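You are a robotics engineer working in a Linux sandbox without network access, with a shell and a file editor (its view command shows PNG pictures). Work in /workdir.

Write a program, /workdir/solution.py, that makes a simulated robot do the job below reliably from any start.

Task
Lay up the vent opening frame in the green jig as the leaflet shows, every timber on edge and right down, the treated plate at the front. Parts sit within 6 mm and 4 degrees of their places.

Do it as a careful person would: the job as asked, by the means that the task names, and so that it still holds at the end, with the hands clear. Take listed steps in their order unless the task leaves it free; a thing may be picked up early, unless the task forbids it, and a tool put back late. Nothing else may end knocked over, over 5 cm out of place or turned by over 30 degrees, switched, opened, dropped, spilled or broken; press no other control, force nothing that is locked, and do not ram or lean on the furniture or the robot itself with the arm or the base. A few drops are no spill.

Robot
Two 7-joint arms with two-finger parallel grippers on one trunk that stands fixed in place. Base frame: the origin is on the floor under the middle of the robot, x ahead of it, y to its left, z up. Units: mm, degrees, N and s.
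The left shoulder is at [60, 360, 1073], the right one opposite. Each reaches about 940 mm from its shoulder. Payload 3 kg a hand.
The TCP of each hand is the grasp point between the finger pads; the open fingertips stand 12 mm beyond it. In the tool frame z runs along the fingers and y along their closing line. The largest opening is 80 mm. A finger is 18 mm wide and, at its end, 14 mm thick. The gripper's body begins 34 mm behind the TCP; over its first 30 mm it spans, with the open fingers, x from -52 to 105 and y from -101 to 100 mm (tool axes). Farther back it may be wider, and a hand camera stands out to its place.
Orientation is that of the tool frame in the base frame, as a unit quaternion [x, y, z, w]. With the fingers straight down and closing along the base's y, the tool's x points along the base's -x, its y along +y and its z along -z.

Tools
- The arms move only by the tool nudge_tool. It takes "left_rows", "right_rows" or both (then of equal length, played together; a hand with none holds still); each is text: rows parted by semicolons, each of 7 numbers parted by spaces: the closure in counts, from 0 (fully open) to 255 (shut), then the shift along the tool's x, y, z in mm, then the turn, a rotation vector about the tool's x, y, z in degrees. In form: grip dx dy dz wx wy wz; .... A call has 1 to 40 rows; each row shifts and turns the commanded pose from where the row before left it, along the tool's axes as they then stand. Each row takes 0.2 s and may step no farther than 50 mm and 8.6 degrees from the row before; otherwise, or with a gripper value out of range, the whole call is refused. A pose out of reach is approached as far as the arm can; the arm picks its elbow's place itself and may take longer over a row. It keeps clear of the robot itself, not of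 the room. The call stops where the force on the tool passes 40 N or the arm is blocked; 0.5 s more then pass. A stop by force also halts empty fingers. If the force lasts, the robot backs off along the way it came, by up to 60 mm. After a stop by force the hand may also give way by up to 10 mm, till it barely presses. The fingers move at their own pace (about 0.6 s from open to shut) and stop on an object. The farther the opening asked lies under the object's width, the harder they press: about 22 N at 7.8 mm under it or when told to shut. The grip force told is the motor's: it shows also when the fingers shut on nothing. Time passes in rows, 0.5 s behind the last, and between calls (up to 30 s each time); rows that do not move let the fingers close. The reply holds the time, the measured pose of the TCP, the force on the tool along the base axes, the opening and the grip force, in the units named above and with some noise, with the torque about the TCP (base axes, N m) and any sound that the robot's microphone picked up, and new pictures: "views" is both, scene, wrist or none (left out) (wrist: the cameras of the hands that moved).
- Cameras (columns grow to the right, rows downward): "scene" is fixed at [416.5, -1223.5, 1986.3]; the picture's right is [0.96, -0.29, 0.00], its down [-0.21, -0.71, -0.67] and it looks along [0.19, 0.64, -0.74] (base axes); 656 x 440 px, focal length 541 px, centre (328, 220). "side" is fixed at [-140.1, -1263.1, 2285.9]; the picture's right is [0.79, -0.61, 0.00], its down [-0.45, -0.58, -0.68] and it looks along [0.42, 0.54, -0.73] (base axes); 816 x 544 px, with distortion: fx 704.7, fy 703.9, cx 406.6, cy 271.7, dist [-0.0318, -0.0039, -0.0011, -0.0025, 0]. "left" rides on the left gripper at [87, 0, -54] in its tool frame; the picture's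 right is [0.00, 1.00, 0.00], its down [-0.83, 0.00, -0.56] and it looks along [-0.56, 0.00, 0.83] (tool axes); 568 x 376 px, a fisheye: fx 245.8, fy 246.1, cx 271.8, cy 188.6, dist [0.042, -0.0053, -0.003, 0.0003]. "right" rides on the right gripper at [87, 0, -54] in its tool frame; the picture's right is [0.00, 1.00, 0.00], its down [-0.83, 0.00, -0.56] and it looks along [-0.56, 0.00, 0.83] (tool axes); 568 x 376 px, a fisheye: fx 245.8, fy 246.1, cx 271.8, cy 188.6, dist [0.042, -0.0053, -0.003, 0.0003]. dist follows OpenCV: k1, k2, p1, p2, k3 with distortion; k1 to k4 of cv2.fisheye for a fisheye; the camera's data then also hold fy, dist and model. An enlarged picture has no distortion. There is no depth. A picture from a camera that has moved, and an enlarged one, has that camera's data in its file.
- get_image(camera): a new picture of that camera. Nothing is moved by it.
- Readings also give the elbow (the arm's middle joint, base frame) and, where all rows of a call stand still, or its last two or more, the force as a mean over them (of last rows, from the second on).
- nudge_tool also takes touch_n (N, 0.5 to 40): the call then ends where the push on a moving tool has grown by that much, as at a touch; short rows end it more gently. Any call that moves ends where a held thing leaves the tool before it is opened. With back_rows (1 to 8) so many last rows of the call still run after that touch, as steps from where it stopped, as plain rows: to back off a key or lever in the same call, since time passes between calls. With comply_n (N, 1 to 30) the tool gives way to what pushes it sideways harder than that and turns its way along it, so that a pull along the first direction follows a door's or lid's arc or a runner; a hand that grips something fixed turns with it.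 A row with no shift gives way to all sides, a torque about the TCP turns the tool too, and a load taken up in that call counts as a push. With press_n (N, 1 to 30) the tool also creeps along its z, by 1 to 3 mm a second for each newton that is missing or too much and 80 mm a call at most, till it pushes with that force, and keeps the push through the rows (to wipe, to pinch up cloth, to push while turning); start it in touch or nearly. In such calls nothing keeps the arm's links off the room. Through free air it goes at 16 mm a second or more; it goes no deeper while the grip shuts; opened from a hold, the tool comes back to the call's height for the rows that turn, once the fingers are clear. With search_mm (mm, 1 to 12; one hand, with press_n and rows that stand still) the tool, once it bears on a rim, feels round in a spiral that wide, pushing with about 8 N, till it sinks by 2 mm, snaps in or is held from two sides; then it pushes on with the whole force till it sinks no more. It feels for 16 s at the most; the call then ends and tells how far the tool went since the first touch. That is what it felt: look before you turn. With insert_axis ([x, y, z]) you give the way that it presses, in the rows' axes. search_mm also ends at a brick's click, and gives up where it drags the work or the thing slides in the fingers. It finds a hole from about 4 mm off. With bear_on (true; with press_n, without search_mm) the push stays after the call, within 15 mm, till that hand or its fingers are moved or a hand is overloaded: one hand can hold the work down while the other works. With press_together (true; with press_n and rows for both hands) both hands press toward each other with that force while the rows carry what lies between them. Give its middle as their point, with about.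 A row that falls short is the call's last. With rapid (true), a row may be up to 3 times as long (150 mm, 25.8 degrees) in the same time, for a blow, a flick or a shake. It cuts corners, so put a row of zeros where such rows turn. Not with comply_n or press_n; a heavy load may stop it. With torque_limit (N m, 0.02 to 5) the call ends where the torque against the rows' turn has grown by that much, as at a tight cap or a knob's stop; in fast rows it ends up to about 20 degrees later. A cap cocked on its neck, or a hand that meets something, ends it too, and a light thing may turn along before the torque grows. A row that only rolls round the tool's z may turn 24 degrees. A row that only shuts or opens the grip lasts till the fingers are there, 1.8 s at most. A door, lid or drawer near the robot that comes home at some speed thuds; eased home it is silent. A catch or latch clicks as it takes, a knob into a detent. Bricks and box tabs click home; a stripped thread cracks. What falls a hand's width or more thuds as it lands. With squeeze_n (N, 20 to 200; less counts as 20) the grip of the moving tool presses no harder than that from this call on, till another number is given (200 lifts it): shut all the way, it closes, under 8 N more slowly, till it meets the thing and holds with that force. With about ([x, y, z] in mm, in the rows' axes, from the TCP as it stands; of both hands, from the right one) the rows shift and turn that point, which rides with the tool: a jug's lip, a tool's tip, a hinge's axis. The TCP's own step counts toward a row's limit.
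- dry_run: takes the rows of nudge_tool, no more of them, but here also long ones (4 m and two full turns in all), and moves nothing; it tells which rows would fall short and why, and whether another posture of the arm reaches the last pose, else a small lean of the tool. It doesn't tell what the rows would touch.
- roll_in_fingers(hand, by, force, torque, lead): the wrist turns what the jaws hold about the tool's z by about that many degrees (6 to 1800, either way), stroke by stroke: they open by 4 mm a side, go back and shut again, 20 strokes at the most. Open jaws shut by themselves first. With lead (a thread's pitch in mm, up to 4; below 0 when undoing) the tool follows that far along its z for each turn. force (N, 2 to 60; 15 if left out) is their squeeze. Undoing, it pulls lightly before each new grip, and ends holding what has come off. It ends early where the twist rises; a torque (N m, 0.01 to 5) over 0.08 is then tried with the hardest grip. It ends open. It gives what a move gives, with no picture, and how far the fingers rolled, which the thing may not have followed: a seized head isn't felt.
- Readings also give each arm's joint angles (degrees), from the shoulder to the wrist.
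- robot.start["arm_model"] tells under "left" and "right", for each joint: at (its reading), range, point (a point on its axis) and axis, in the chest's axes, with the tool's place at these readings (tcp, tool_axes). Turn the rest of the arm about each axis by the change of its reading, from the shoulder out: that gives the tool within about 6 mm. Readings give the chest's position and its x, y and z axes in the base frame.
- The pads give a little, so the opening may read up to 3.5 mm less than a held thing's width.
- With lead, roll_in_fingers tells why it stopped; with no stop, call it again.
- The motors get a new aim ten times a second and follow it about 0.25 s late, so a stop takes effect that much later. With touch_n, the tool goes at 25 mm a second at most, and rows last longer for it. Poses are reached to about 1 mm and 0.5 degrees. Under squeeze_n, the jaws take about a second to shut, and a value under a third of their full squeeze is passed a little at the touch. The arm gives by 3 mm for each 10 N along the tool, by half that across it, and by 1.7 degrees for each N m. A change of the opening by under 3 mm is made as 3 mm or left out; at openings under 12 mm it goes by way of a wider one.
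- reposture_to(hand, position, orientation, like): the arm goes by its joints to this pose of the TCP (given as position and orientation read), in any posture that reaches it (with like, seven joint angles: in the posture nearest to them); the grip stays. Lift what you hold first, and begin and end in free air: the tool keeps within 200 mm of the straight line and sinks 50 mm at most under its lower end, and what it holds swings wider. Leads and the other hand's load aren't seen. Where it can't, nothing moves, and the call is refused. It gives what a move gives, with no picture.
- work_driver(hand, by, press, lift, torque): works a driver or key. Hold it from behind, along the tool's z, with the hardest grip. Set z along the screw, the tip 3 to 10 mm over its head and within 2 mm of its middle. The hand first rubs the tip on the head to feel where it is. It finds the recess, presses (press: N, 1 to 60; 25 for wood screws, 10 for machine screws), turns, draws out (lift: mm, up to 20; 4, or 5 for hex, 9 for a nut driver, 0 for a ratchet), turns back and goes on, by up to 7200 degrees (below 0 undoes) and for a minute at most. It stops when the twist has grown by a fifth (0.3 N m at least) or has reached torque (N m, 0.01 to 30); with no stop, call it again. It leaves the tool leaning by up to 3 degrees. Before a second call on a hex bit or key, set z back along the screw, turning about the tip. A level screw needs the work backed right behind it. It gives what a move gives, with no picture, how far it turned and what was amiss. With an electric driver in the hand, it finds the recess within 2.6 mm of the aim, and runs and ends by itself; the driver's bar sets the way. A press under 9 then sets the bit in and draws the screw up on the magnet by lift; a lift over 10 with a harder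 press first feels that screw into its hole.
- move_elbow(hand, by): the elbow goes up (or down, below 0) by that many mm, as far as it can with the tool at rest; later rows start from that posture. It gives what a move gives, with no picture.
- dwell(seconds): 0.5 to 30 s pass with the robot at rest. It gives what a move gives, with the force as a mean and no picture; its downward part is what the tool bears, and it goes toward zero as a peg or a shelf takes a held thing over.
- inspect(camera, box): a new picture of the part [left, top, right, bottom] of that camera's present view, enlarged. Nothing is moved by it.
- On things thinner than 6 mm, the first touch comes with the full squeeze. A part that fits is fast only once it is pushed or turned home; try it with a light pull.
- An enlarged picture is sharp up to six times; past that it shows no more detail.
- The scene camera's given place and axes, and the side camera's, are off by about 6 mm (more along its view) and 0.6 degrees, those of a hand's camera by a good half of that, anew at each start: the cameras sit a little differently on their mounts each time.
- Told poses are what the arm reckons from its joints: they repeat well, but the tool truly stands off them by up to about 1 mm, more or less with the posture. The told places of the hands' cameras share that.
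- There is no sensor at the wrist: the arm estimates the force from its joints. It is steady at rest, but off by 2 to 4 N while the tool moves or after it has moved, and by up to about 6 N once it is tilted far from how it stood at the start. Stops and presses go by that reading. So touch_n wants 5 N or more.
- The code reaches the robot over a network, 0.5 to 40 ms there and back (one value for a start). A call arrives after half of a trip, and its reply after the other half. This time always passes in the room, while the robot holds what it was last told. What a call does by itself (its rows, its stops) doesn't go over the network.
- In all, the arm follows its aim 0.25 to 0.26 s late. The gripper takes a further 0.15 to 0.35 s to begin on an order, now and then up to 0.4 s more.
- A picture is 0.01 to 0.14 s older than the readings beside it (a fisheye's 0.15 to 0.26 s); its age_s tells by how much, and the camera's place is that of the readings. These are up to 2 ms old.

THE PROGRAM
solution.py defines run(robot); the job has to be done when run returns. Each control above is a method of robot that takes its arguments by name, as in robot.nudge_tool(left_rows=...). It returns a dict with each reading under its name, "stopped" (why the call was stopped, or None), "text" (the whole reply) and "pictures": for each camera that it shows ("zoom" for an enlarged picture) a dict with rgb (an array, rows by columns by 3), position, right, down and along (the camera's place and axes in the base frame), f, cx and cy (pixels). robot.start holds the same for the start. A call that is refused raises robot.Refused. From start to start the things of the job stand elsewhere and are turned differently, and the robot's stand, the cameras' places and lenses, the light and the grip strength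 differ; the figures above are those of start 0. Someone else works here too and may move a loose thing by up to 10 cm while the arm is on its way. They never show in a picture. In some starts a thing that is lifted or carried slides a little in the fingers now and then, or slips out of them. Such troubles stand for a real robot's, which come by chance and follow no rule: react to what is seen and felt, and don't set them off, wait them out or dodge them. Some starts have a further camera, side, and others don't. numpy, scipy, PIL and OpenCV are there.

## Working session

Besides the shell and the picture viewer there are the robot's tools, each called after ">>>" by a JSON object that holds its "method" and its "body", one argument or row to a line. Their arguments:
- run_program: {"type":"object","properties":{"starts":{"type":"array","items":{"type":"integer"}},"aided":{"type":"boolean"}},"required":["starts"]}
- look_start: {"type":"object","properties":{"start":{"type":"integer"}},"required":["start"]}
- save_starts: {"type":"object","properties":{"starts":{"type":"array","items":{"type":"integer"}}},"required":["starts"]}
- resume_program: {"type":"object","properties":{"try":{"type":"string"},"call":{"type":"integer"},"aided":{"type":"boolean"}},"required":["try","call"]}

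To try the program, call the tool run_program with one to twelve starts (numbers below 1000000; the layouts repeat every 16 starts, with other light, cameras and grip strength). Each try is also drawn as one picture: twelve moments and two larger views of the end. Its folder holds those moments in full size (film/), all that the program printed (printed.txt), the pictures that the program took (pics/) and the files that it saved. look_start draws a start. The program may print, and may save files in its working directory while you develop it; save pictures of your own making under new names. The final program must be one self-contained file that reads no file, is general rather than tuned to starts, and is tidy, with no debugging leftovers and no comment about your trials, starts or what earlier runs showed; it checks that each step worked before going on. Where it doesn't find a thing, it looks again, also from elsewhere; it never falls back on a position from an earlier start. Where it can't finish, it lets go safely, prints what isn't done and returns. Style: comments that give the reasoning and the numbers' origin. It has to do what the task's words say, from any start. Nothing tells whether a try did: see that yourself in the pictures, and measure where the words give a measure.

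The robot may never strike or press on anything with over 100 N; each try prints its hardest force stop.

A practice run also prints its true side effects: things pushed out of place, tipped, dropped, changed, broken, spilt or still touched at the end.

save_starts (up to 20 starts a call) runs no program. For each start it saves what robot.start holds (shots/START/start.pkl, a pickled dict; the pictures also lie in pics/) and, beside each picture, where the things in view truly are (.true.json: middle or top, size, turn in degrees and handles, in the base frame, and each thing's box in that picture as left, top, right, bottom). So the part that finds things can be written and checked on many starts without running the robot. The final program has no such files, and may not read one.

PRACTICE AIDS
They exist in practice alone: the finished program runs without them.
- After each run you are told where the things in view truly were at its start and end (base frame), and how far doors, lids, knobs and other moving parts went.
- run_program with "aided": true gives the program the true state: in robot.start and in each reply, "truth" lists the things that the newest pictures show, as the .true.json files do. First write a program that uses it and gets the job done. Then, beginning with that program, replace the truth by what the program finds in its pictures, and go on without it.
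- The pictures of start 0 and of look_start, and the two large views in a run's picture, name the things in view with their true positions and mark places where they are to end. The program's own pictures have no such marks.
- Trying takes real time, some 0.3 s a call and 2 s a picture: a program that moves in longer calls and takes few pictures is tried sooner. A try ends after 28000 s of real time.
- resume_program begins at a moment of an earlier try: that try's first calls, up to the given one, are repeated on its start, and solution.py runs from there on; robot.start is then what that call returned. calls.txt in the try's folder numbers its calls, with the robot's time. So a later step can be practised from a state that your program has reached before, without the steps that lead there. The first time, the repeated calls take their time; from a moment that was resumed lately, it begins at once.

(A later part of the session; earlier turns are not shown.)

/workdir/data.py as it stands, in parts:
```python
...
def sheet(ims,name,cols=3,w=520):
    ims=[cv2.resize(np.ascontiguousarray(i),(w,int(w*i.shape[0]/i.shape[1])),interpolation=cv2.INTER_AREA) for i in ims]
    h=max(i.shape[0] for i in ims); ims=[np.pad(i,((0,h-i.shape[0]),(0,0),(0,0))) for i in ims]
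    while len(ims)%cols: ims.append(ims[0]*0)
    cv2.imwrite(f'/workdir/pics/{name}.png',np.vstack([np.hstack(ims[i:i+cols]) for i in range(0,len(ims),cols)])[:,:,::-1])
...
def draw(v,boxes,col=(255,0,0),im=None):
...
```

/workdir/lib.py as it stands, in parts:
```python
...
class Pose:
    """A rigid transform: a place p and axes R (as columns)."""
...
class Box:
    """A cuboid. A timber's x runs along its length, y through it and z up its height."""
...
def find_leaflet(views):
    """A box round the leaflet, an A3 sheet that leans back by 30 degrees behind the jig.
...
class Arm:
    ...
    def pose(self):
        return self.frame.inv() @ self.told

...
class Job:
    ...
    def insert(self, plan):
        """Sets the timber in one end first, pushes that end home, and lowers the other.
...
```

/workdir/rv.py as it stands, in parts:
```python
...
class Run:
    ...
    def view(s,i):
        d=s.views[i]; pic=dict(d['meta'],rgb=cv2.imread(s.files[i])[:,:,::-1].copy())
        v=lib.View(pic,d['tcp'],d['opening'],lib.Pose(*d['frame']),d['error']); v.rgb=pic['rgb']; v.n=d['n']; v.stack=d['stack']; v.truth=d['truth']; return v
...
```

```bash
cd /workdir; cat tmp/dbg.py; cat tmp/res.py; cat rv.py; cat build.sh; cat tp.sh; cat tmp/lay.py; ls runs | tail -30; cat runs/019_start0/log.txt | head -150
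```

```text
# ======== development wrapper (not part of the solution)
import pickle as _pk, time as _tm, sys as _sys, traceback as _tb
np.set_printoptions(suppress=True, linewidth=220, precision=1)
_K={'treated sole plate':'sole plate','top plate':'top plate','king stud':'king stud','header piece':'header','jack stud':'jack stud','cripple block':'cripple','rough sill':'sill'}
_S={'truth':[],'clock':0,'n':0,'views':[],'short':[],'job':None,'states':[]}
def log(*a,short=False):
    t=' '.join(str(x) for x in a)
    with open('log.txt','a') as f: f.write(f"{_S['n']:4d} {_S['clock']:5.0f} {t}\n")
    if short: _S['short'].append(f"[{_S['n']}] {t}")
class _Proxy:
    def __init__(s,r): s._r=r; s.start=r.start; s.Refused=r.Refused; _S['truth']=r.start.get('truth',[])
    def __getattr__(s,name):
        def call(**k):
            _S['n']+=1
            r=getattr(s._r,name)(**k)
            if r.get('truth'): _S['truth']=r['truth']
            _S['clock']=r.get('clock',_S['clock']); _S['reply']=r
            if r.get('stopped'): log('   stop:',r['stopped'][:110], np.array(r.get('left_wrist_force' if 'left_rows' in k else 'right_wrist_force')))
            if 'out of reach' in r.get('text',''): log('   SHORT',[l for l in r['text'].split('\n') if 'out of reach' in l][0][-90:],short=True)
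            snd=[l for l in r.get('text','').split('\n') if 'thud' in l or 'sound' in l.lower()]
            if snd: log('   sound:',snd[0][:100])
            return r
        return call
def _true(t):
    c=[x for x in _S['truth'] if _K.get(x['name'])==t.kind]
    if not c: return ''
    x=min(c,key=lambda x:np.linalg.norm(np.array(x['centre'])-(710,-150,818)-t.pose.p))
    d=t.pose.p-(np.array(x['centre'])-(710,-150,818))
    return f"err {d} yaw {(t.pose.heading()-x['yaw']+90)%180-90:.1f} truetilt {x['tilt']}"
def _show(t): return f"{t.kind} {t.pose.p} h{t.pose.heading():.1f} t{t.tilt():.1f} {_true(t)}"
def _wrap(owner,name,before=None,after=None):
    f=getattr(owner,name) if not isinstance(owner,dict) else owner[name]
    def g(*a,**k):
        if before: before(*a,**k)
        r=f(*a,**k)
        if after: after(r,*a,**k)
        return r
    if isinstance(owner,dict): owner[name]=g
    else: setattr(owner,name,g)
def _view(r,self,picture,tcp,opening,frame=Pose(),error=np.zeros(6)):
    st=[f.name for f in _tb.extract_stack() if f.name not in('g','<listcomp>','<genexpr>')]
    _S['views'].append(dict(n=_S['n'],meta={k:v for k,v in picture.items() if k!='rgb'},tcp=np.array(tcp),opening=opening,frame=(frame.p,frame.R),error=np.array(error),stack=st[-7:-1],truth=_S['truth']))
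_wrap(View,'__init__',after=_view)
def _state(job):
    _S['states'].append(dict(n=_S['n'],timbers=[(t.kind,t.pose.p,t.pose.R) for t in job.timbers],truth=_S['truth'],arms={a.name:(a.frame.p,a.frame.R,a.error,a.aim.p,a.aim.R,a.opening) for a in job.arms},leaflet=job.leaflet and (job.leaflet.pose.p,job.leaflet.pose.R,job.leaflet.half),area=job.area,parked=[a.name for a in job.parked]))
_wrap(Job,'__init__',after=lambda r,j,*a:_S.update(job=j))
_wrap(Job,'advance',before=_state)
_wrap(Job,'calibrate',after=lambda r,j,a:log('cal',a.name,a.frame.p,round(a.frame.heading(),2),a.error))
_wrap(Job,'survey',after=lambda r,j,a:[log('  seen',_show(t)) for t in j.timbers if t.pose.p[1]*a.side>0])
_wrap(globals(),'find_leaflet',after=lambda r,*a:log('leaflet',(r.pose@Pose((-30,0,0))).apply([(0,210,-148),(0,-210,-148)])[:,:2].round().tolist()))
def _pick(j,p):
    g=p.grasp.tool; M=g.R if g.R[1,1]>0 else turn(Z,180)@g.R
    log(f"PICK {p.arm.name} {_show(p.timber)} d{44.5-g.p[2]:.0f} L{turn_of(DOWN@M)[1]:.0f} u{g.p[0]:.0f} o{p.grasp.opening:.0f} r{p.roll} -> {'slot' if p.slot else 'bench'} {p.goal.p}")
_wrap(Job,'pick',before=_pick)
_wrap(Job,'fit',after=lambda r,j,t,v:(len(v)<5 or r[1]<0.5) and log('  fit',len(v),_show(r[0]),f'clarity {r[1]:.2f}'))
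_wrap(Arm,'take',after=lambda r,a,t:log('  took',a.width,_S['reply'].get(a.name+'_finger_force'),_show(a.carried())))
_wrap(globals(),'in_fingers',after=lambda r,h,v,*a:log(f"  hold slide {(h.pose.p-r[0].pose.p)@h.pose.R[:,2]:.1f} swing {turn_of(r[0].pose.R@h.pose.R.T)[1]:.1f} score {r[1]:.2f}"))
_wrap(Arm,'feel',after=lambda r,a,*p,**k:log('  feel',r,'tcp',a.pose.p,'F',a.force,_show(a.carried()) if a.held else ''))
def _refine(r,t,v,b=(),spans=None,free=None,most=16):
    if _sys._getframe(2).f_code.co_name=='examine': log('  exam',_show(r[0]),f'clarity {r[1]:.2f}')
_wrap(globals(),'refine',after=_refine)
_wrap(Job,'rescan',before=lambda j,p:(_state(j),log('RESCAN',p,j.missing())),after=lambda r,j,p:([log('  loose',_show(t)) for t in j.loose() if not t.level() or t.tilt()>1 or t.pose.p[2]>28 or not any(k==t.kind and np.linalg.norm(p-t.pose.p)<3 for k,p,R in _S['states'][-1]['timbers'])],log('  missing',j.missing())))
_wrap(Mishap,'__init__',before=lambda m,why,place:log('MISHAP',why,np.round(place),short=True))
_wrap(Stuck,'__init__',before=lambda m,*a:log('STUCK',*a,short=True))
_run=run
def run(robot):
    t0=_tm.time()
    try: _run(_Proxy(robot))
    except Exception: log('CRASH',_tb.format_exc()[-900:],short=True)
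    _state(_S['job'])
    _pk.dump({k:_S[k] for k in('views','states')},open('dbg.pkl','wb'))
    log('END',f"{_tm.time()-t0:.0f}s real, {len(_S['views'])} views, open {len(_S['job'].open_slots())}",short=True)
    print('\n'.join(_S['short'][-8:]))


def restore(robot,path,n):
    """Job as it was at the last saved state before call n."""
    S=_pk.load(open(path,'rb'))['states']; st=[s for s in S if s['n']<=n][-1]
    job=Job(robot); job.timbers=[Box.timber(k,Pose(p,R)) for k,p,R in st['timbers']]
    for a in job.arms:
        p,R,e,ap,aR,o=st['arms'][a.name]; a.frame=Pose(p,R); a.error=e; a.opening=o
        if st['n']==n: a.aim=Pose(ap,aR)
        if a.name in st['parked']: job.parked.add(a)
    job.leaflet=Box(Pose(*st['leaflet'][:2]),st['leaflet'][2]); job.area=st['area']
    return job
# rebuild the Views of a debug run
import pickle,glob,numpy as np,cv2,lib
from data import sheet,draw,KIND,J0
class Run:
    def __init__(s,d):
        s.d=d if '/' in d else 'runs/'+d; D=pickle.load(open(s.d+'/dbg.pkl','rb')); s.views,s.states=D['views'],D['states']
        s.files=sorted(glob.glob(s.d+'/pics/*_zoom.png'),key=lambda f:int(f.split('/')[-1].split('_')[0])); assert len(s.files)==len(s.views),(len(s.files),len(s.views))
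    def view(s,i):
        d=s.views[i]; pic=dict(d['meta'],rgb=cv2.imread(s.files[i])[:,:,::-1].copy())
        v=lib.View(pic,d['tcp'],d['opening'],lib.Pose(*d['frame']),d['error']); v.rgb=pic['rgb']; v.n=d['n']; v.stack=d['stack']; v.truth=d['truth']; return v
    def between(s,a,b): return [s.view(i) for i,d in enumerate(s.views) if a<=d['n']<=b]
    def tagged(s,t): return [s.view(i) for i,d in enumerate(s.views) if t in d['stack']]
    def timbers(s,n):
        st=[x for x in s.states if x['n']<=n][-1]; return [lib.Box.timber(k,lib.Pose(p,R)) for k,p,R in st['timbers']]
def label(im,t): cv2.putText(im,str(t),(5,25),0,0.9,(255,255,0),2); return im
if __name__=='__main__':
    import sys
    r=Run(sys.argv[1]); a,b=int(sys.argv[2]),int(sys.argv[3]); V=r.between(a,b); T=r.timbers(int(sys.argv[4])) if len(sys.argv)>4 else []
    sheet([label(draw(v,T),f'{v.n} {v.camera.p.round()}') for v in V],'a',min(len(V),4),420 if len(V)>3 else 540)
#!/bin/sh
# build.sh [extra files]: solution.py = src/*.py (+ extras); lib.py = src/*.py only
cd /workdir; cat src/*.py > lib.py; cat src/*.py "$@" > solution.py; python -c "import solution"
./build.sh; export OMP_NUM_THREADS=1; (python t_plan.py 0 1 2 3 4 5 6 7 > tmp/o1 2>&1 &  python t_plan.py 8 9 10 11 12 13 14 15 > tmp/o2 2>&1; wait); cat tmp/o1 tmp/o2
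import json,glob,sys
sys.path.insert(0,'/workdir')
from data import KIND
for s in range(16):
    T={}
    for f in glob.glob(f'/workdir/shots/{s}/pics/*.true.json'):
        L=json.load(open(f)); L=L if isinstance(L,list) else L['things']
        for x in L:
            if x['name'] in KIND: T[str(x['centre'])]=x
    print(s,' '.join(f"{KIND[x['name']][:2]}({x['centre'][0]-710:.0f},{x['centre'][1]+150:.0f},{x['yaw']:.0f})" for x in sorted(T.values(),key=lambda x:-x['centre'][1])))
008_start5
008_start6
008_start8
009_start2
009_start4
009_start8
010_start0
010_start1
010_start10
010_start13
010_start3
010_start5
010_start6
010_start9
011_start0
012_start0
013_start0
014_start0
015_start0
016_start0
017_start0
018_start0
019_start0
019_start1
019_start13
019_start2
019_start3
019_start4
019_start6
019_start8
  26    36    stop: stopped in row 16 (right hand): the force on the tool changed by as much as was asked; the commanded pose now  [-0.4 -1.   0. ]
  26    36   feel True tcp [  16.4 -110.    51.3] F [-0.4 -1.   0. ] 
  27    38 cal right [ 711.1 -149.7  818.1] 0.0 [ 1.1  1.4 12.1 -0.1  0.  -0.1]
  39    50   seen top plate [  30.9 -408.8   26.5] h177.2 t0.0 err [-1.1 -0.8  0.5] yaw 0.2 truetilt 0
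  39    50   seen header [  30.1 -498.5   26.5] h1.0 t0.0 err [0.1 0.5 0.5] yaw 0.0 truetilt 0
  39    50   seen king stud [ 108.  -318.    26.5] h2.3 t0.0 err [-1.  -1.   0.5] yaw 0.3 truetilt 0
  39    50   seen king stud [  46.2 -579.6   26.5] h176.2 t0.0 err [ -62.8 -262.6    0.5] yaw -5.8 truetilt 0
  39    50   seen cripple [-111.7 -324.5   26.5] h-1.0 t0.0 err [-0.7 -0.5  0.5] yaw -0.0 truetilt 0
  39    50   seen cripple [-203.4 -329.2   26.5] h17.0 t0.0 err [-1.4 -1.2  0.5] yaw 0.0 truetilt 0
  62    93    stop: stopped in row 17 (left hand): the force on the tool changed by as much as was asked; the commanded pose now l [0.1 0.3 2.8]
  62    93   feel True tcp [ 16.5 110.2  49.8] F [0.1 0.3 2.8] 
  63    95 cal left [ 711.  -149.7  818. ] 0.07 [-1.2  3.4  5.2  0.   0.  -0.4]
  75   106   seen sole plate [ -2.5 412.8  26.5] h177.5 t0.0 err [-0.5 -0.2  0.5] yaw 0.5 truetilt 0
  75   106   seen header [ 52.6 493.4  26.5] h2.9 t0.0 err [-0.4 -0.6  0.5] yaw -0.1 truetilt 0
  75   106   seen jack stud [-99.8 606.2  26.5] h160.5 t0.0 err [0.2 0.2 0.5] yaw -0.5 truetilt 0
  75   106   seen sill [-135.1  326.    26.5] h6.0 t0.0 err [-203.1  906.     0.5] yaw 10.0 truetilt 0
  75   106   seen jack stud [123.5 603.7  26.5] h10.4 t0.0 err [-0.5 -0.3  0.5] yaw -0.6 truetilt 0
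  75   106   seen cripple [ 87.7 328.3  26.5] h0.4 t0.0 err [-0.3  0.3  0.5] yaw -0.6 truetilt 0
  81   119 leaflet [[234.0, 259.0], [278.0, -159.0]]
  81   119 PICK left sole plate [ -2.5 412.8  26.5] h177.5 t0.0 err [-0.5 -0.2  0.5] yaw 0.5 truetilt 0 d18 L0 u0 o52 r0 -> slot [-162.    -2.1  174.5]
  84   125   fit 1 sole plate [ -2.4 413.   26.5] h177.5 t0.0 err [-0.4 -0.   0.5] yaw 0.5 truetilt 0 clarity 0.77
  88   129   fit 2 sole plate [ -2.4 412.9  26.5] h177.4 t0.0 err [-0.4 -0.1  0.5] yaw 0.4 truetilt 0 clarity 0.77
  90   133   feel False tcp [ -2.3 412.6  53.1] F [ 0.9 -0.4  1.7] 
  91   135   took 38.1 22.3 sole plate [ -2.4 412.6  26.6] h177.4 t0.1 err [-0.4 -0.4  0.6] yaw 0.4 truetilt 0
  94   138   hold slide -0.5 swing -0.5 score 0.36
  97   148   hold slide -0.3 swing 0.0 score 0.38
  99   155   feel False tcp [-162.1    0.    89.3] F [ 1.5  0.4 -7.6] sole plate [-162.1    0.2   62.7] h90.0 t0.2 err [-1.1  0.2 -0.3] yaw 0.0 truetilt 0
 101   156   hold slide 0.2 swing 0.0 score 0.38
 102   158   feel False tcp [-162.3   -0.1   71.5] F [ 0.6  1.  -3.4] sole plate [-162.3    0.1   44.9] h90.0 t0.2 err [-1.3  0.1 -0.1] yaw 0.0 truetilt 0
 111   171   exam sole plate [-162.2    0.3   44.6] h90.1 t0.0 err [-1.2  0.3  0.6] yaw 0.1 truetilt 0 clarity 0.95
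 111   171 PICK right top plate [  30.9 -408.8   26.5] h177.2 t0.0 err [-1.1 -0.8  0.5] yaw 0.2 truetilt 0 d18 L10 u0 o52 r9 -> slot [151.8   2.  176.9]
 116   182   fit 1 top plate [  31.2 -408.5   26.5] h177.2 t0.0 err [-0.8 -0.5  0.5] yaw 0.2 truetilt 0 clarity 0.86
 120   186   fit 2 top plate [  31.2 -408.5   26.5] h177.2 t0.0 err [-0.8 -0.5  0.5] yaw 0.2 truetilt 0 clarity 0.86
 122   190   feel False tcp [  30.7 -409.2   52.9] F [-0.3 -0.4  0.7] 
 123   192   took 38.1 22.2 top plate [  31.2 -408.8   26.5] h177.2 t0.0 err [-0.8 -0.8 -0.5] yaw 0.2 truetilt 0
 126   195   hold slide 1.0 swing 0.3 score 0.37
 129   205   hold slide -0.5 swing -1.0 score 0.31
 131   212   feel False tcp [149.9   0.4  91.3] F [-0.4  0.1 -8.5] top plate [154.   -0.1  65.2] h89.8 t8.9 err [-1.  -1.1  0.2] yaw -0.2 truetilt 9
 133   213   hold slide 0.5 swing -0.3 score 0.30
 134   215   feel False tcp [150.7   0.4  72.9] F [ 1.4 -1.1 -5.5] top plate [154.9  -0.1  46.8] h89.8 t9.0 err [-1.1 -0.1  0.8] yaw -0.2 truetilt 9
 143   232   exam top plate [162.2   0.2  44.7] h89.9 t0.0 err [-0.8  0.2  0.7] yaw -0.1 truetilt 0 clarity 0.84
 143   232 PICK right king stud [ 108.  -318.    26.5] h2.3 t0.0 err [-1.  -1.   0.5] yaw 0.3 truetilt 0 d12 L0 u0 o52 r0 -> slot [   0.8 -219.   174.4]
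 147   239   fit 1 king stud [ 108.1 -317.7   26.5] h2.3 t0.0 err [-0.9 -0.7  0.5] yaw 0.3 truetilt 0 clarity 0.89
 152   248   fit 2 king stud [ 108.2 -317.6   26.5] h2.3 t0.0 err [-0.8 -0.6  0.5] yaw 0.3 truetilt 0 clarity 0.82
 154   251   feel False tcp [ 107.8 -317.6   59. ] F [ 0.9  0.4 -0.7] 
 155   254   took 38.1 22.1 king stud [ 108.2 -317.8   26.6] h2.2 t0.0 err [-0.8 -0.8 -0.4] yaw 0.2 truetilt 0
 158   257   hold slide 0.2 swing -0.2 score 0.51
 161   261   hold slide -1.0 swing -0.2 score 0.44
 163   269   feel False tcp [   0.2 -222.   146. ] F [ 1.9 -0.9 -3.4] king stud [   0.7 -221.9  113.5] h-0.0 t0.3 err [-0.3 -0.9  0.5] yaw -0.0 truetilt 0
 165   270   hold slide 0.0 swing 0.1 score 0.43
 166   275   feel False tcp [   0.1 -222.    77.1] F [-0.7 -0.1 -0.8] king stud [   0.6 -222.    44.6] h-0.0 t0.2 err [-0.4 -0.  -0.4] yaw -0.0 truetilt 0
 175   286   exam king stud [   0.2 -222.1   44.4] h-0.0 t0.0 err [-0.8 -0.1  0.4] yaw -0.0 truetilt 0 clarity 0.90
 175   286 PICK right king stud [  46.2 -579.6   26.5] h176.2 t0.0 err [  45.2 -357.6  -17.5] yaw -3.8 truetilt 0 d18 L-5 u0 o52 r0 -> slot [  0.8 219.  174.4]
 178   292   fit 1 king stud [  45.6 -579.2   26.5] h176.2 t0.0 err [  44.6 -357.2  -17.5] yaw -3.8 truetilt 0 clarity 0.76
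 182   297   fit 2 king stud [  45.6 -579.1   26.5] h176.2 t0.0 err [  44.6 -357.1  -17.5] yaw -3.8 truetilt 0 clarity 0.00
 182   297 MISHAP a timber isn't where it was [  46. -579.   26.]
 183   300 RESCAN [  45.6 -579.2   26.5] ['king stud']
 199   315   loose king stud [  46.1 -579.6   26.5] h176.2 t0.0 err [  45.1 -357.6  -17.5] yaw -3.8 truetilt 0
 199   315   missing []
 199   315 PICK right king stud [  46.1 -579.6   26.5] h176.2 t0.0 err [  45.1 -357.6  -17.5] yaw -3.8 truetilt 0 d18 L-5 u0 o52 r0 -> slot [  0.8 219.  174.4]
 202   326   fit 1 king stud [  45.6 -579.3   26.5] h176.2 t0.0 err [  44.6 -357.3  -17.5] yaw -3.8 truetilt 0 clarity 0.76
 206   331   fit 2 king stud [  45.6 -579.2   26.5] h176.2 t0.0 err [  44.6 -357.2  -17.5] yaw -3.8 truetilt 0 clarity 0.00
 206   331 MISHAP a timber isn't where it was [  46. -579.   26.]
 207   334 RESCAN [  45.6 -579.3   26.5] ['king stud']
 223   349   loose king stud [  46.1 -579.5   26.5] h176.1 t0.0 err [  45.1 -357.5  -17.5] yaw -3.9 truetilt 0
 223   349   missing []
 223   349 PICK right king stud [  46.1 -579.5   26.5] h176.1 t0.0 err [  45.1 -357.5  -17.5] yaw -3.9 truetilt 0 d18 L-5 u0 o52 r0 -> slot [  0.8 219.  174.4]
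 226   360   fit 1 king stud [  45.8 -579.1   26.5] h176.2 t0.0 err [  44.8 -357.1  -17.5] yaw -3.8 truetilt 0 clarity 0.77
 230   366   fit 2 king stud [  45.8 -579.1   26.5] h176.1 t0.0 err [  44.8 -357.1  -17.5] yaw -3.9 truetilt 0 clarity 0.01
 230   366 MISHAP a timber isn't where it was [  46. -579.   26.]
 231   368 RESCAN [  45.8 -579.1   26.5] ['king stud']
 247   383   loose king stud [  46.1 -579.5   26.5] h176.2 t0.0 err [  45.1 -357.5  -17.5] yaw -3.8 truetilt 0
 247   383   missing []
 247   383 PICK right king stud [  46.1 -579.5   26.5] h176.2 t0.0 err [  45.1 -357.5  -17.5] yaw -3.8 truetilt 0 d18 L-5 u0 o52 r0 -> slot [  0.8 219.  174.4]
 250   394   fit 1 king stud [  45.5 -579.3   26.5] h176.1 t0.0 err [  44.5 -357.3  -17.5] yaw -3.9 truetilt 0 clarity 0.77
 254   400   fit 2 king stud [  45.5 -579.1   26.5] h176.2 t0.0 err [  44.5 -357.1  -17.5] yaw -3.8 truetilt 0 clarity 0.01
 254   400 MISHAP a timber isn't where it was [  45. -579.   26.]
 255   402 RESCAN [  45.5 -579.3   26.5] ['king stud']
 271   417   loose king stud [  46.  -579.6   26.5] h176.2 t0.0 err [  45.  -357.6  -17.5] yaw -3.8 truetilt 0
 271   417   missing []
 271   417 PICK right king stud [  46.  -579.6   26.5] h176.2 t0.0 err [  45.  -357.6  -17.5] yaw -3.8 truetilt 0 d18 L-5 u0 o52 r0 -> slot [  0.8 219.  174.4]
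 274   428   fit 1 king stud [  45.6 -579.2   26.5] h176.1 t0.0 err [  44.6 -357.2  -17.5] yaw -3.9 truetilt 0 clarity 0.77
 278   433   fit 2 king stud [  45.6 -579.1   26.5] h176.2 t0.0 err [  44.6 -357.1  -17.5] yaw -3.8 truetilt 0 clarity 0.01
 278   433 MISHAP a timber isn't where it was [  46. -579.   26.]
 279   435 RESCAN [  45.6 -579.2   26.5] ['king stud']
 295   451   loose king stud [  46.  -579.6   26.5] h176.2 t0.0 err [  45.  -357.6  -17.5] yaw -3.8 truetilt 0
 295   451   missing []
 295   451 PICK right king stud [  46.  -579.6   26.5] h176.2 t0.0 err [  45.  -357.6  -17.5] yaw -3.8 truetilt 0 d18 L-5 u0 o52 r0 -> slot [  0.8 219.  174.4]
 298   462   fit 1 king stud [  45.4 -579.1   26.5] h176.1 t0.0 err [  44.4 -357.1  -17.5] yaw -3.9 truetilt 0 clarity 0.78
 302   467   fit 2 king stud [  45.4 -579.2   26.5] h176.1 t0.0 err [  44.4 -357.2  -17.5] yaw -3.9 truetilt 0 clarity 0.01
 302   467 MISHAP a timber isn't where it was [  45. -579.   26.]
 303   469 RESCAN [  45.4 -579.1   26.5] ['king stud']
 319   485   loose king stud [  46.1 -579.6   26.5] h176.2 t0.0 err [  45.1 -357.6  -17.5] yaw -3.8 truetilt 0
 319   485   missing []
 319   485 PICK right king stud [  46.1 -579.6   26.5] h176.2 t0.0 err [  45.1 -357.6  -17.5] yaw -3.8 truetilt 0 d18 L-5 u0 o52 r0 -> slot [  0.8 219.  174.4]
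 322   496   fit 1 king stud [  45.6 -579.4   26.5] h176.1 t0.0 err [  44.6 -357.4  -17.5] yaw -3.9 truetilt 0 clarity 0.76
 326   501   fit 2 king stud [  45.6 -579.3   26.5] h176.2 t0.0 err [  44.6 -357.3  -17.5] yaw -3.8 truetilt 0 clarity 0.01
 326   501 MISHAP a timber isn't where it was [  46. -579.   26.]
 327   504 RESCAN [  45.6 -579.4   26.5] ['king stud']
 343   518   loose king stud [  46.1 -579.6   26.5] h176.2 t0.0 err [  45.1 -357.6  -17.5] yaw -3.8 truetilt 0
 343   518   missing []
 343   518 PICK right king stud [  46.1 -579.6   26.5] h176.2 t0.0 err [  45.1 -357.6  -17.5] yaw -3.8 truetilt 0 d18 L-5 u0 o52 r0 -> slot [  0.8 219.  174.4]
 346   530   fit 1 king stud [  45.4 -579.2   26.5] h176.1 t0.0 err [  44.4 -357.2  -17.5] yaw -3.9 truetilt 0 clarity 0.79
 350   535   fit 2 king stud [  45.4 -579.    26.5] h176.2 t0.0 err [  44.4 -357.   -17.5] yaw -3.8 truetilt 0 clarity 0.01
 350   535 MISHAP a timber isn't where it was [  45. -579.   26.]
 351   538 RESCAN [  45.4 -579.2   26.5] ['king stud']
 367   553   loose king stud [  46.  -579.6   26.5] h176.2 t0.0 err [  45.  -357.6  -17.5] yaw -3.8 truetilt 0
 367   553   missing []
 367   553 PICK right king stud [  46.  -579.6   26.5] h176.2 t0.0 err [  45.  -357.6  -17.5] yaw -3.8 truetilt 0 d18 L-5 u0 o52 r0 -> slot [  0.8 219.  174.4]
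 370   564   fit 1 king stud [  45.6 -579.1   26.5] h176.1 t0.0 err [  44.6 -357.1  -17.5] yaw -3.9 truetilt 0 clarity 0.73
 374   569   fit 2 king stud [  45.6 -579.    26.5] h176.2 t0.0 err [  44.6 -357.   -17.5] yaw -3.8 truetilt 0 clarity 0.00
 374   569 MISHAP a timber isn't where it was [  46. -579.   27.]
 375   571 RESCAN [  45.6 -579.1   26.5] ['king stud']
 391   586   loose king stud [  46.  -579.6   26.5] h176.2 t0.0 err [  45.  -357.6  -17.5] yaw -3.8 truetilt 0
 391   586   missing []
 391   586 PICK right king stud [  46.  -579.6   26.5] h176.2 t0.0 err [  45.  -357.6  -17.5] yaw -3.8 truetilt 0 d18 L-5 u0 o52 r0 -> slot [  0.8 219.  174.4]
 394   598   fit 1 king stud [  45.6 -579.2   26.5] h176.1 t0.0 err [  44.6 -357.2  -17.5] yaw -3.9 truetilt 0 clarity 0.76
 398   603   fit 2 king stud [  45.7 -579.1   26.5] h176.2 t0.0 err [  44.7 -357.1  -17.5] yaw -3.8 truetilt 0 clarity 0.01
 398   603 MISHAP a timber isn't where it was [  46. -579.   26.]
 399   605 RESCAN [  45.6 -579.2   26.5] ['king stud']
 415   621   loose king stud [  46.  -579.5   26.5] h176.2 t0.0 err [  45.  -357.5  -17.5] yaw -3.8 truetilt 0
 415   621   missing []
 415   621 PICK right king stud [  46.  -579.5   26.5] h176.2 t0.0 err [  45.  -357.5  -17.5] yaw -3.8 truetilt 0 d18 L-5 u0 o52 r0 -> slot [  0.8 219.  174.4]
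 418   632   fit 1 king stud [  45.7 -579.3   26.5] h176.1 t0.0 err [  44.7 -357.3  -17.5] yaw -3.9 truetilt 0 clarity 0.76
 422   637   fit 2 king stud [  45.7 -579.2   26.5] h176.2 t0.0 err [  44.7 -357.2  -17.5] yaw -3.8 truetilt 0 clarity 0.01
 422   637 MISHAP a timber isn't where it was [  46. -579.   26.]
 423   640 RESCAN [  45.7 -579.3   26.5] ['king stud']
 439   654   loose king stud [  46.  -579.6   26.5] h176.2 t0.0 err [  45.  -357.6  -17.5] yaw -3.8 truetilt 0
 439   654   missing []
 439   654 PICK right king stud [  46.  -579.6   26.5] h176.2 t0.0 err [  45.  -357.6  -17.5] yaw -3.8 truetilt 0 d18 L-5 u0 o52 r0 -> slot [  0.8 219.  174.4]
 442   666   fit 1 king stud [  45.7 -579.3   26.5] h176.1 t0.0 err [  44.7 -357.3  -17.5] yaw -3.9 truetilt 0 clarity 0.76
 446   671   fit 2 king stud [  45.7 -579.1   26.5] h176.2 t0.0 err [  44.7 -357.1  -17.5] yaw -3.8 truetilt 0 clarity 0.00
 446   671 MISHAP a timber isn't where it was [  46. -579.   26.]
 447   673 RESCAN [  45.7 -579.3   26.5] ['king stud']
 463   688   loose king stud [  46.1 -579.6   26.5] h176.2 t0.0 err [  45.1 -357.6  -17.5] yaw -3.8 truetilt 0
 463   688   missing []
 463   688 PICK right king stud [  46.1 -579.6   26.5] h176.2 t0.0 err [  45.1 -357.6  -17.5] yaw -3.8 truetilt 0 d18 L-5 u0 o52 r0 -> slot [  0.8 219.  174.4]
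 466   700   fit 1 king stud [  45.6 -579.3   26.5] h176.1 t0.0 err [  44.6 -357.3  -17.5] yaw -3.9 truetilt 0 clarity 0.76
 470   706   fit 2 king stud [  45.6 -579.1   26.5] h176.2 t0.0 err [  44.6 -357.1  -17.5] yaw -3.8 truetilt 0 clarity 0.01
 470   706 MISHAP a timber isn't where it was [  46. -579.   26.]
 471   708 RESCAN [  45.6 -579.3   26.5] ['king stud']
 487   723   loose king stud [  46.  -579.5   26.5] h176.2 t0.0 err [  45.  -357.5  -17.5] yaw -3.8 truetilt 0
 487   723   missing []
 487   723 PICK right king stud [  46.  -579.5   26.5] h176.2 t0.0 err [  45.  -357.5  -17.5] yaw -3.8 truetilt 0 d18 L-5 u0 o52 r0 -> slot [  0.8 219.  174.4]
 490   734   fit 1 king stud [  45.7 -579.3   26.5] h176.2 t0.0 err [  44.7 -357.3  -17.5] yaw -3.8 truetilt 0 clarity 0.76
 494   739   fit 2 king stud [  45.8 -579.2   26.5] h176.2 t0.0 err [  44.8 -357.2  -17.5] yaw -3.8 truetilt 0 clarity 0.00
 494   739 MISHAP a timber isn't where it was [  46. -579.   26.]
 495   742 RESCAN [  45.7 -579.3   26.5] ['king stud']
 511   758   loose king stud [  45.9 -579.6   26.5] h176.2 t0.0 err [  44.9 -357.6  -17.5] yaw -3.8 truetilt 0
 511   758   missing []
```

```bash
cd /workdir; export OMP_NUM_THREADS=1; python rv.py 019_start0 28 39 81; cat data.py; cat t_sur.py; python tmp/lay.py
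```

```text
import pickle,glob,numpy as np,cv2
def load(s):
    D={}
    for f in sorted(glob.glob(f'/workdir/runs/010_start{s}/data*.pkl')): D.update(pickle.load(open(f,'rb')))
    return D
def sheet(ims,name,cols=3,w=520):
    ims=[cv2.resize(np.ascontiguousarray(i),(w,int(w*i.shape[0]/i.shape[1])),interpolation=cv2.INTER_AREA) for i in ims]
    h=max(i.shape[0] for i in ims); ims=[np.pad(i,((0,h-i.shape[0]),(0,0),(0,0))) for i in ims]
    while len(ims)%cols: ims.append(ims[0]*0)
    cv2.imwrite(f'/workdir/pics/{name}.png',np.vstack([np.hstack(ims[i:i+cols]) for i in range(0,len(ims),cols)])[:,:,::-1])
KIND={'treated sole plate':'sole plate','top plate':'top plate','king stud':'king stud','header piece':'header','jack stud':'jack stud','cripple block':'cripple','rough sill':'sill'}
def pinhole(c,f=230,n=640):
    from vis0 import proj
    R=np.array([c['right'],c['down'],c['along']]); u,v=np.meshgrid(np.arange(n),np.arange(480))
    P=np.stack([(u-n/2)/f,(v-260)/f,u*0+1.],-1)@R*100+c['position']; uv=proj(c,P).astype('f')
    o={k:c[k] for k in('position','right','down','along')}; o.update(f=f,cx=n/2,cy=260,rgb=cv2.remap(c['rgb'],uv[...,0],uv[...,1],cv2.INTER_CUBIC))
    return o,(cv2.remap(np.ones(c['rgb'].shape[:2],'f'),uv[...,0],uv[...,1],1)>.99)&(o['rgb'].max(-1)>3)
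def view(D,k,cal):
    import lib
    d=D[k]; p,R,e=cal[d['hand']]; c=d['pic']; m=None
    if 'model' in c: c,m=pinhole(c)
    v=lib.View(c,d['tool'][0],d['width'],lib.Pose(p,R),e); v.rgb=c['rgb']
    if m is not None: v.free&=cv2.erode(m.astype(np.uint8),np.ones((7,7)))
    return v
def cals(s):
    C=pickle.load(open('/workdir/tmp/cal.pkl','rb')); return {h:C[s,h] for h in('left','right')}
def draw(v,boxes,col=(255,0,0),im=None):
    import lib
    im=v.rgb.copy() if im is None else im
    for b in boxes:
        q=v.project(b.corners())
        for i in range(8):
            for k in(1,2,4):
                if i&k==0: cv2.line(im,tuple((q[i]*8).astype(int).clip(-1e6,1e6).astype(int).tolist()),tuple((q[i|k]*8).astype(int).clip(-1e6,1e6).astype(int).tolist()),col,1,cv2.LINE_AA,3)
    return im
J0=np.array([710,-150,818.])
from lib import *; from data import *; import time,sys
np.set_printoptions(suppress=True,linewidth=200)
for s in map(int,sys.argv[2:]):
    D=load(s); cal=cals(s); ims=[]
    for h,sg in(('right',-1),('left',1)):
        t=time.time()
        V=[view(D,f'sur{h}{i}',cal) for i in range(4)]
        T={str(x):x for i in range(4) for x in D[f'sur{h}{i}']['truth'] if x['name'] in KIND and (x['centre'][1]+150)*sg>0}.values()
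        kinds=['top plate','king stud','king stud','header','header','jack stud','jack stud','cripple','cripple','cripple','sill']
        F=search(kinds,V,Box.spanning(-400,400,sg*270,sg*720,BENCH-5,140),[],sys.argv[1]=='1')
        out=[]
        for b in F:
            x=min(T,key=lambda x:np.linalg.norm(np.array(x['centre'])-J0-b.pose.p)); d=b.pose.p+J0-x['centre']
            ok=LENGTH[KIND[x['name']]]==LENGTH[b.kind] and np.linalg.norm(d)<4 and b.tilt()<4
            out.append(f"{b.kind[:3]} {b.score:.0f}"+('' if ok else f" BAD{d.round()} t{b.tilt():.0f}"))
        print(s,h[0],len(T),round(time.time()-t),' | '.join(out))
        ims+=[draw(V[1],F),np.dstack([V[1].edge_maps().max(0)*255]*3).astype(np.uint8)]
    sheet(ims,'a',2,800)
0 ja(-100,606,-19) ja(124,604,11) he(53,494,3) so(-2,413,-3) ki(-112,328,6) cr(88,328,1) ki(109,-317,2) cr(-111,-324,-1) cr(-202,-328,17) to(32,-408,-3) he(30,-499,1) si(68,-580,-4)
1 ja(-136,599,3) ja(106,578,3) he(-16,506,0) so(-5,409,4) ki(-78,324,0) cr(118,322,4) cr(-97,-326,-4) ki(107,-335,1) cr(-228,-336,-4) to(75,-422,1) he(-45,-496,1) si(65,-604,11)
2 ja(-111,599,23) ja(150,589,-14) he(72,481,1) so(4,406,2) cr(206,340,-1) ki(-99,327,3) cr(-225,-305,-8) ki(103,-329,9) cr(-118,-334,-2) to(70,-425,1) he(0,-502,1) si(25,-596,6)
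3 ja(-145,604,6) ja(136,601,15) he(1,495,2) so(32,405,2) cr(156,335,1) ki(-93,319,3) ki(135,-314,3) cr(-110,-334,5) cr(-199,-383,3) to(97,-400,2) he(59,-478,0) si(-74,-604,11)
4 ja(-105,600,16) ja(150,558,2) he(-60,487,0) so(104,404,-2) ki(-102,343,0) cr(119,332,0) cr(-105,-326,2) cr(-197,-327,12) ki(110,-334,0) to(15,-394,1) he(-7,-491,-1) si(-14,-606,3)
5 ja(-110,597,-4) ja(222,579,-4) he(-23,499,-1) so(58,412,-1) cr(133,344,-2) ki(-76,327,6) cr(-86,-316,-8) ki(119,-341,-1) cr(-193,-346,1) to(24,-411,-3) he(7,-476,0) si(-61,-547,-3)
6 ja(-144,558,-4) ja(80,550,2) he(26,487,0) so(80,403,2) ki(-108,337,-1) cr(207,314,4) cr(-114,-310,-1) cr(-205,-327,1) ki(111,-331,1) to(59,-402,3) he(-32,-488,-3) si(39,-592,-2)
7 ja(109,601,25) ja(-161,596,13) he(-12,472,3) so(-12,407,0) cr(126,339,1) ki(-106,330,-1) cr(-96,-325,-10) cr(-220,-328,-16) ki(128,-334,-1) to(41,-404,1) he(57,-489,0) si(5,-579,8)
8 ja(-95,606,4) ja(213,588,15) he(-33,501,2) so(46,410,0) ki(-89,341,1) cr(130,330,-1) cr(-91,-333,4) ki(109,-334,4) cr(-224,-371,-23) to(86,-416,0) he(41,-497,-3) si(-27,-608,-1)
9 ja(73,608,-27) ja(-146,596,-24) he(-20,493,2) so(68,420,3) cr(108,334,9) ki(-122,320,2) cr(-222,-320,-18) ki(125,-328,1) cr(-89,-329,-8) to(-26,-395,-1) he(1,-491,0) si(-55,-593,1)
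10 ja(91,596,-21) ja(-164,576,-3) he(-19,485,-1) so(22,415,-1) ki(-79,338,-1) cr(135,337,-6) cr(-76,-314,-1) ki(127,-322,0) cr(-224,-339,3) to(75,-408,-4) he(-10,-500,0) si(-45,-592,7)
11 ja(134,604,9) ja(-102,558,-3) he(-58,485,0) so(-16,412,-2) ki(-75,340,0) cr(137,320,-13) cr(-117,-313,1) cr(-228,-316,0) ki(113,-320,-1) to(64,-402,2) he(111,-487,3) si(-26,-592,9)
12 ja(209,590,-18) ja(-150,576,-13) he(79,484,0) so(41,414,-2) cr(140,337,-14) ki(-63,335,7) ki(108,-315,0) cr(-98,-319,-1) cr(-224,-338,-6) to(35,-415,-3) he(-12,-503,0) si(37,-561,1)
13 ja(-99,611,16) ja(169,583,20) he(23,484,-3) so(-6,415,0) ki(-59,337,-4) cr(203,322,-6) ki(139,-311,0) cr(-81,-311,0) cr(-187,-329,11) to(21,-389,0) he(53,-451,-2) si(-86,-591,13)
14 ja(168,594,-7) ja(-108,567,-2) he(-65,500,0) so(-11,400,1) ki(-110,339,-1) cr(163,339,5) ki(119,-322,1) cr(-95,-333,7) cr(-202,-393,-9) to(130,-397,1) he(103,-477,6) si(-4,-585,5)
15 ja(147,604,28) ja(-150,598,-18) he(-10,497,2) so(60,408,4) ki(-70,328,-1) cr(163,323,1) ki(116,-323,-1) cr(-101,-331,-9) cr(-230,-347,-2) to(64,-401,2) he(58,-495,2) si(58,-579,-8)
```

View /workdir/pics/a.png

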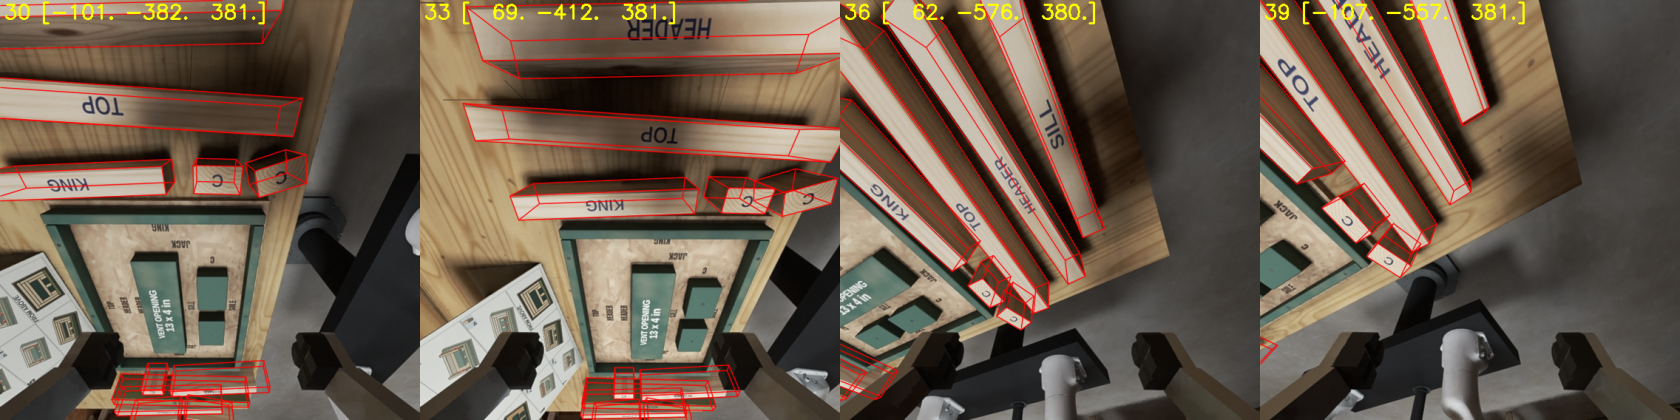

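```bash
cd /workdir; for s in 1 2 3 4 6 8 13; do echo "== $s"; grep -E "leaflet|MISHAP|STUCK|exam|SHORT|CRASH|END|sound" runs/019_start$s/log.txt | cut -c1-130 | awk '!/exam/ || /cripple/ || /header/' | head -24; done; grep -n "LF" t_plan.py | head -3
```

```text
== 1
  82   121 leaflet [[282.0, 177.0], [398.0, -227.0]]
 238   397   exam header [121.3  -1.7  44.4] h90.0 t1.1 err [ 0.3 -2.7  0.4] yaw 0.0 truetilt 0 clarity 0.50
 291   494   exam header [85.7 -1.1 44.6] h90.0 t0.2 err [-1.3 -1.1  0.6] yaw 0.0 truetilt 0 clarity 0.78
 403   713   exam cripple [-108.6    0.4   45.8] h180.0 t0.5 err [-1.6  0.4  1.8] yaw -0.0 truetilt 0 clarity 0.97
 432   760   exam cripple [-109.4 -145.1   41.2] h179.6 t0.3 err [-47.4  -1.1 -13.8] yaw 0.6 truetilt 47 clarity 0.14
 432   760 MISHAP a timber doesn't sit as it should [-107. -144.   44.]
 481   836   exam cripple [-108.6  144.7   44.1] h0.0 t1.0 err [-45.6  -0.3  -9.9] yaw 0.0 truetilt 49 clarity 0.01
 481   836 MISHAP a timber doesn't sit as it should [-107.  144.   44.]
 499   860 STUCK no cripple can be gripped
 502   880 END 744s real, 118 views, open 3
== 2
  81   120 leaflet [[216.0, 260.0], [208.0, -160.0]]
 258   432   exam header [122.9   0.6  44.6] h90.0 t0.1 err [-1.1  0.6  0.6] yaw -0.0 truetilt 0 clarity 0.83
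 311   531   exam header [84.1  0.8 45.9] h89.9 t0.0 err [-0.9  0.8  1.9] yaw -0.1 truetilt 0 clarity 0.74
 423   760   exam cripple [-108.     0.5   45.9] h180.0 t0.0 err [0.  0.5 1.9] yaw -0.0 truetilt 0 clarity 0.97
 452   814   exam cripple [-108.2 -144.7   42.8] h-0.0 t0.1 err [-44.2  -0.7 -11.2] yaw -0.0 truetilt 51 clarity 0.02
 452   814 MISHAP a timber doesn't sit as it should [-107. -144.   44.]
 501   896   exam cripple [-107.4  144.4   45.3] h0.6 t0.2 err [-5.4 -0.6  1.3] yaw -0.4 truetilt 0 clarity 0.03
 501   896 MISHAP a timber doesn't sit as it should [-107.  144.   44.]
 519   920 STUCK no cripple can be gripped
 522   936 END 786s real, 122 views, open 2
== 3
  81   121 leaflet [[236.0, 272.0], [308.0, -142.0]]
 236   394   exam header [123.1  -0.6  44.5] h89.9 t0.0 err [-0.9 -0.6  0.5] yaw -0.1 truetilt 0 clarity 0.81
 289   493   exam header [83.7 -0.4 44. ] h89.8 t0.0 err [-1.3 -0.4  0. ] yaw -0.2 truetilt 0 clarity 0.79
 401   712   exam cripple [-108.4   -0.5   44.5] h0.0 t0.0 err [-0.4 -0.5  0.5] yaw 0.0 truetilt 0 clarity 0.98
 430   754   exam cripple [-106.9 -144.6   43.7] h0.7 t2.4 err [-24.9  -0.6  -0.3] yaw -0.3 truetilt 0 clarity 0.03
 430   754 MISHAP a timber doesn't sit as it should [-107. -144.   44.]
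 500   878   exam cripple [-109.1  144.7   41.1] h0.0 t0.5 err [-48.1  -0.3 -13.9] yaw 0.0 truetilt 47 clarity 0.03
 500   878 MISHAP a timber doesn't sit as it should [-107.  144.   44.]
 517   897 STUCK no cripple can be gripped
 520   917 END 764s real, 122 views, open 3
== 4
  82   122 leaflet [[245.0, 304.0], [347.0, -104.0]]
 243   409   exam header [123.7   1.8  44.5] h-90.1 t1.0 err [6.7 2.8 0.5] yaw -0.1 truetilt 0 clarity 0.19
 243   409 MISHAP a timber doesn't sit as it should [123.   0.  44.]
 326   552 STUCK the header doesn't go into its place
 331   562 END 468s real, 78 views, open 8
== 6
  81   119 leaflet [[310.0, 308.0], [258.0, -108.0]]
 259   427   exam header [122.6  -0.2  44.9] h-90.1 t0.1 err [ 3.6 -0.2  0.9] yaw -0.1 truetilt 0 clarity 0.10
 259   427 MISHAP a timber doesn't sit as it should [123.   0.  44.]
 342   570 STUCK the header doesn't go into its place
 347   581 END 480s real, 82 views, open 8
== 8
  81   119 leaflet [[244.0, 180.0], [252.0, -240.0]]
 239   400   exam header [123.2   0.9  44.8] h-89.9 t0.0 err [-0.8 -0.1  0.8] yaw 0.1 truetilt 0 clarity 0.68
 292   499   exam header [85.   0.9 44.9] h90.0 t0.3 err [-1.   0.9  0.9] yaw -0.0 truetilt 0 clarity 0.74
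 337   587 MISHAP a timber slipped from the fingers [-162.  363.   74.]
 416   731   exam cripple [-109.    -0.5   45.1] h0.1 t0.0 err [-1.   0.5  1.1] yaw 0.1 truetilt 0 clarity 0.97
 445   790   exam cripple [-108.  -144.6   45.5] h-179.8 t0.0 err [-1.   0.4  1.5] yaw 0.2 truetilt 0 clarity 0.97
 476   841   exam cripple [-107.4  145.2   44.7] h-0.2 t0.7 err [-8.4 -0.8  0.7] yaw 0.8 truetilt 0 clarity 0.02
 476   841 MISHAP a timber doesn't sit as it should [-107.  144.   44.]
 494   867 STUCK no cripple can be gripped
 497   885 END 749s real, 117 views, open 2
== 13
  81   122 leaflet [[372.0, 252.0], [300.0, -162.0]]
 257   430   exam header [123.5  -1.1  45. ] h-90.0 t0.4 err [-1.5 -1.1  1. ] yaw 0.0 truetilt 0 clarity 0.86
 310   528   exam header [85.2  0.8 45.1] h-90.0 t0.2 err [-0.8  0.8  1.1] yaw 0.0 truetilt 0 clarity 0.83
 370   652 MISHAP a timber isn't where it was [-167.  353.   26.]
 449   803   exam cripple [-107.8   -0.4   43.2] h0.2 t0.1 err [-1.8 -0.4 -0.8] yaw 0.2 truetilt 0 clarity 0.97
 478   857   exam cripple [-108.4 -144.3   42.9] h0.6 t0.1 err [-24.4  -0.3  -1.1] yaw 0.6 truetilt 0 clarity 0.11
 478   857 MISHAP a timber doesn't sit as it should [-107. -144.   44.]
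 504   901 MISHAP a timber isn't where it was [ -4. 553.  26.]
 550   980   exam cripple [-108.3  145.    41.7] h-0.4 t0.4 err [-46.3   0.  -13.3] yaw -0.4 truetilt 48 clarity 0.00
 550   980 MISHAP a timber doesn't sit as it should [-107.  144.   44.]
 568  1004 STUCK no cripple can be gripped
 571  1022 END 859s real, 136 views, open 3
5:LF={0:(231,265,279,-159),1:(227,291,373,-105),2:(231,222,354,-163),3:(250,294,329,-119),8:(313,178,262,-240),15:(379,215,344,-201),4:(208,316,327,-87),5:(405,186,286,-217),6:(293,321,262,-98),7:(370,184,314,-233),9:(333,300,239,-109),10:(282,163,286,-257),11:(374,225,304,-189),12:(252,240,316,-175),13:(390,251,312,-162),14:(253,377,234,-43)}
13:    bl,br=np.array(LF[s],float).reshape(2,2); d=bl-br
```

```bash
cd /workdir; cat t_leaf.py; cat > tmp/lf.py <<'E'
import sys; sys.path.insert(0,'/workdir')
from rv import *; from lib import *
ims=[]
for s in (1,2,4,8):
    r=Run(f'019_start{s}'); V=[r.view(i) for i,d in enumerate(r.views) if d['stack'][-3:]==['work','look','picture'] or d['stack'][-4:-1]==['work','look','picture']]
    b=find_leaflet(V); sh=Box(b.pose@Pose((-30,0,0)),(0,210,148))
    ims+=[draw(v,[sh]) for v in V]
sheet(ims,'a',4,420)
E
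python tmp/lf.py
```

```text
from lib import *; from data import *; import time
np.set_printoptions(suppress=True,linewidth=200,precision=0)
ims=[]
for s in (0,1,3,5,6,9,10,13):
    D=load(s); cal=cals(s)
    for h in('right','left'):
        t=time.time(); V=[view(D,f'cal{h}{i}',cal) for i in range(6)]
        b=find_leaflet(V); sh=b.at(b.pose@Pose((-30,0,0))); sh.half=np.array([0,210,148])
        print(s,h,round(time.time()-t,1),sh.corners()[[2,0]][:,:2].round().tolist())
        ims.append(draw(V[0],[sh])[300:])
sheet(ims,'a',4,400)
```

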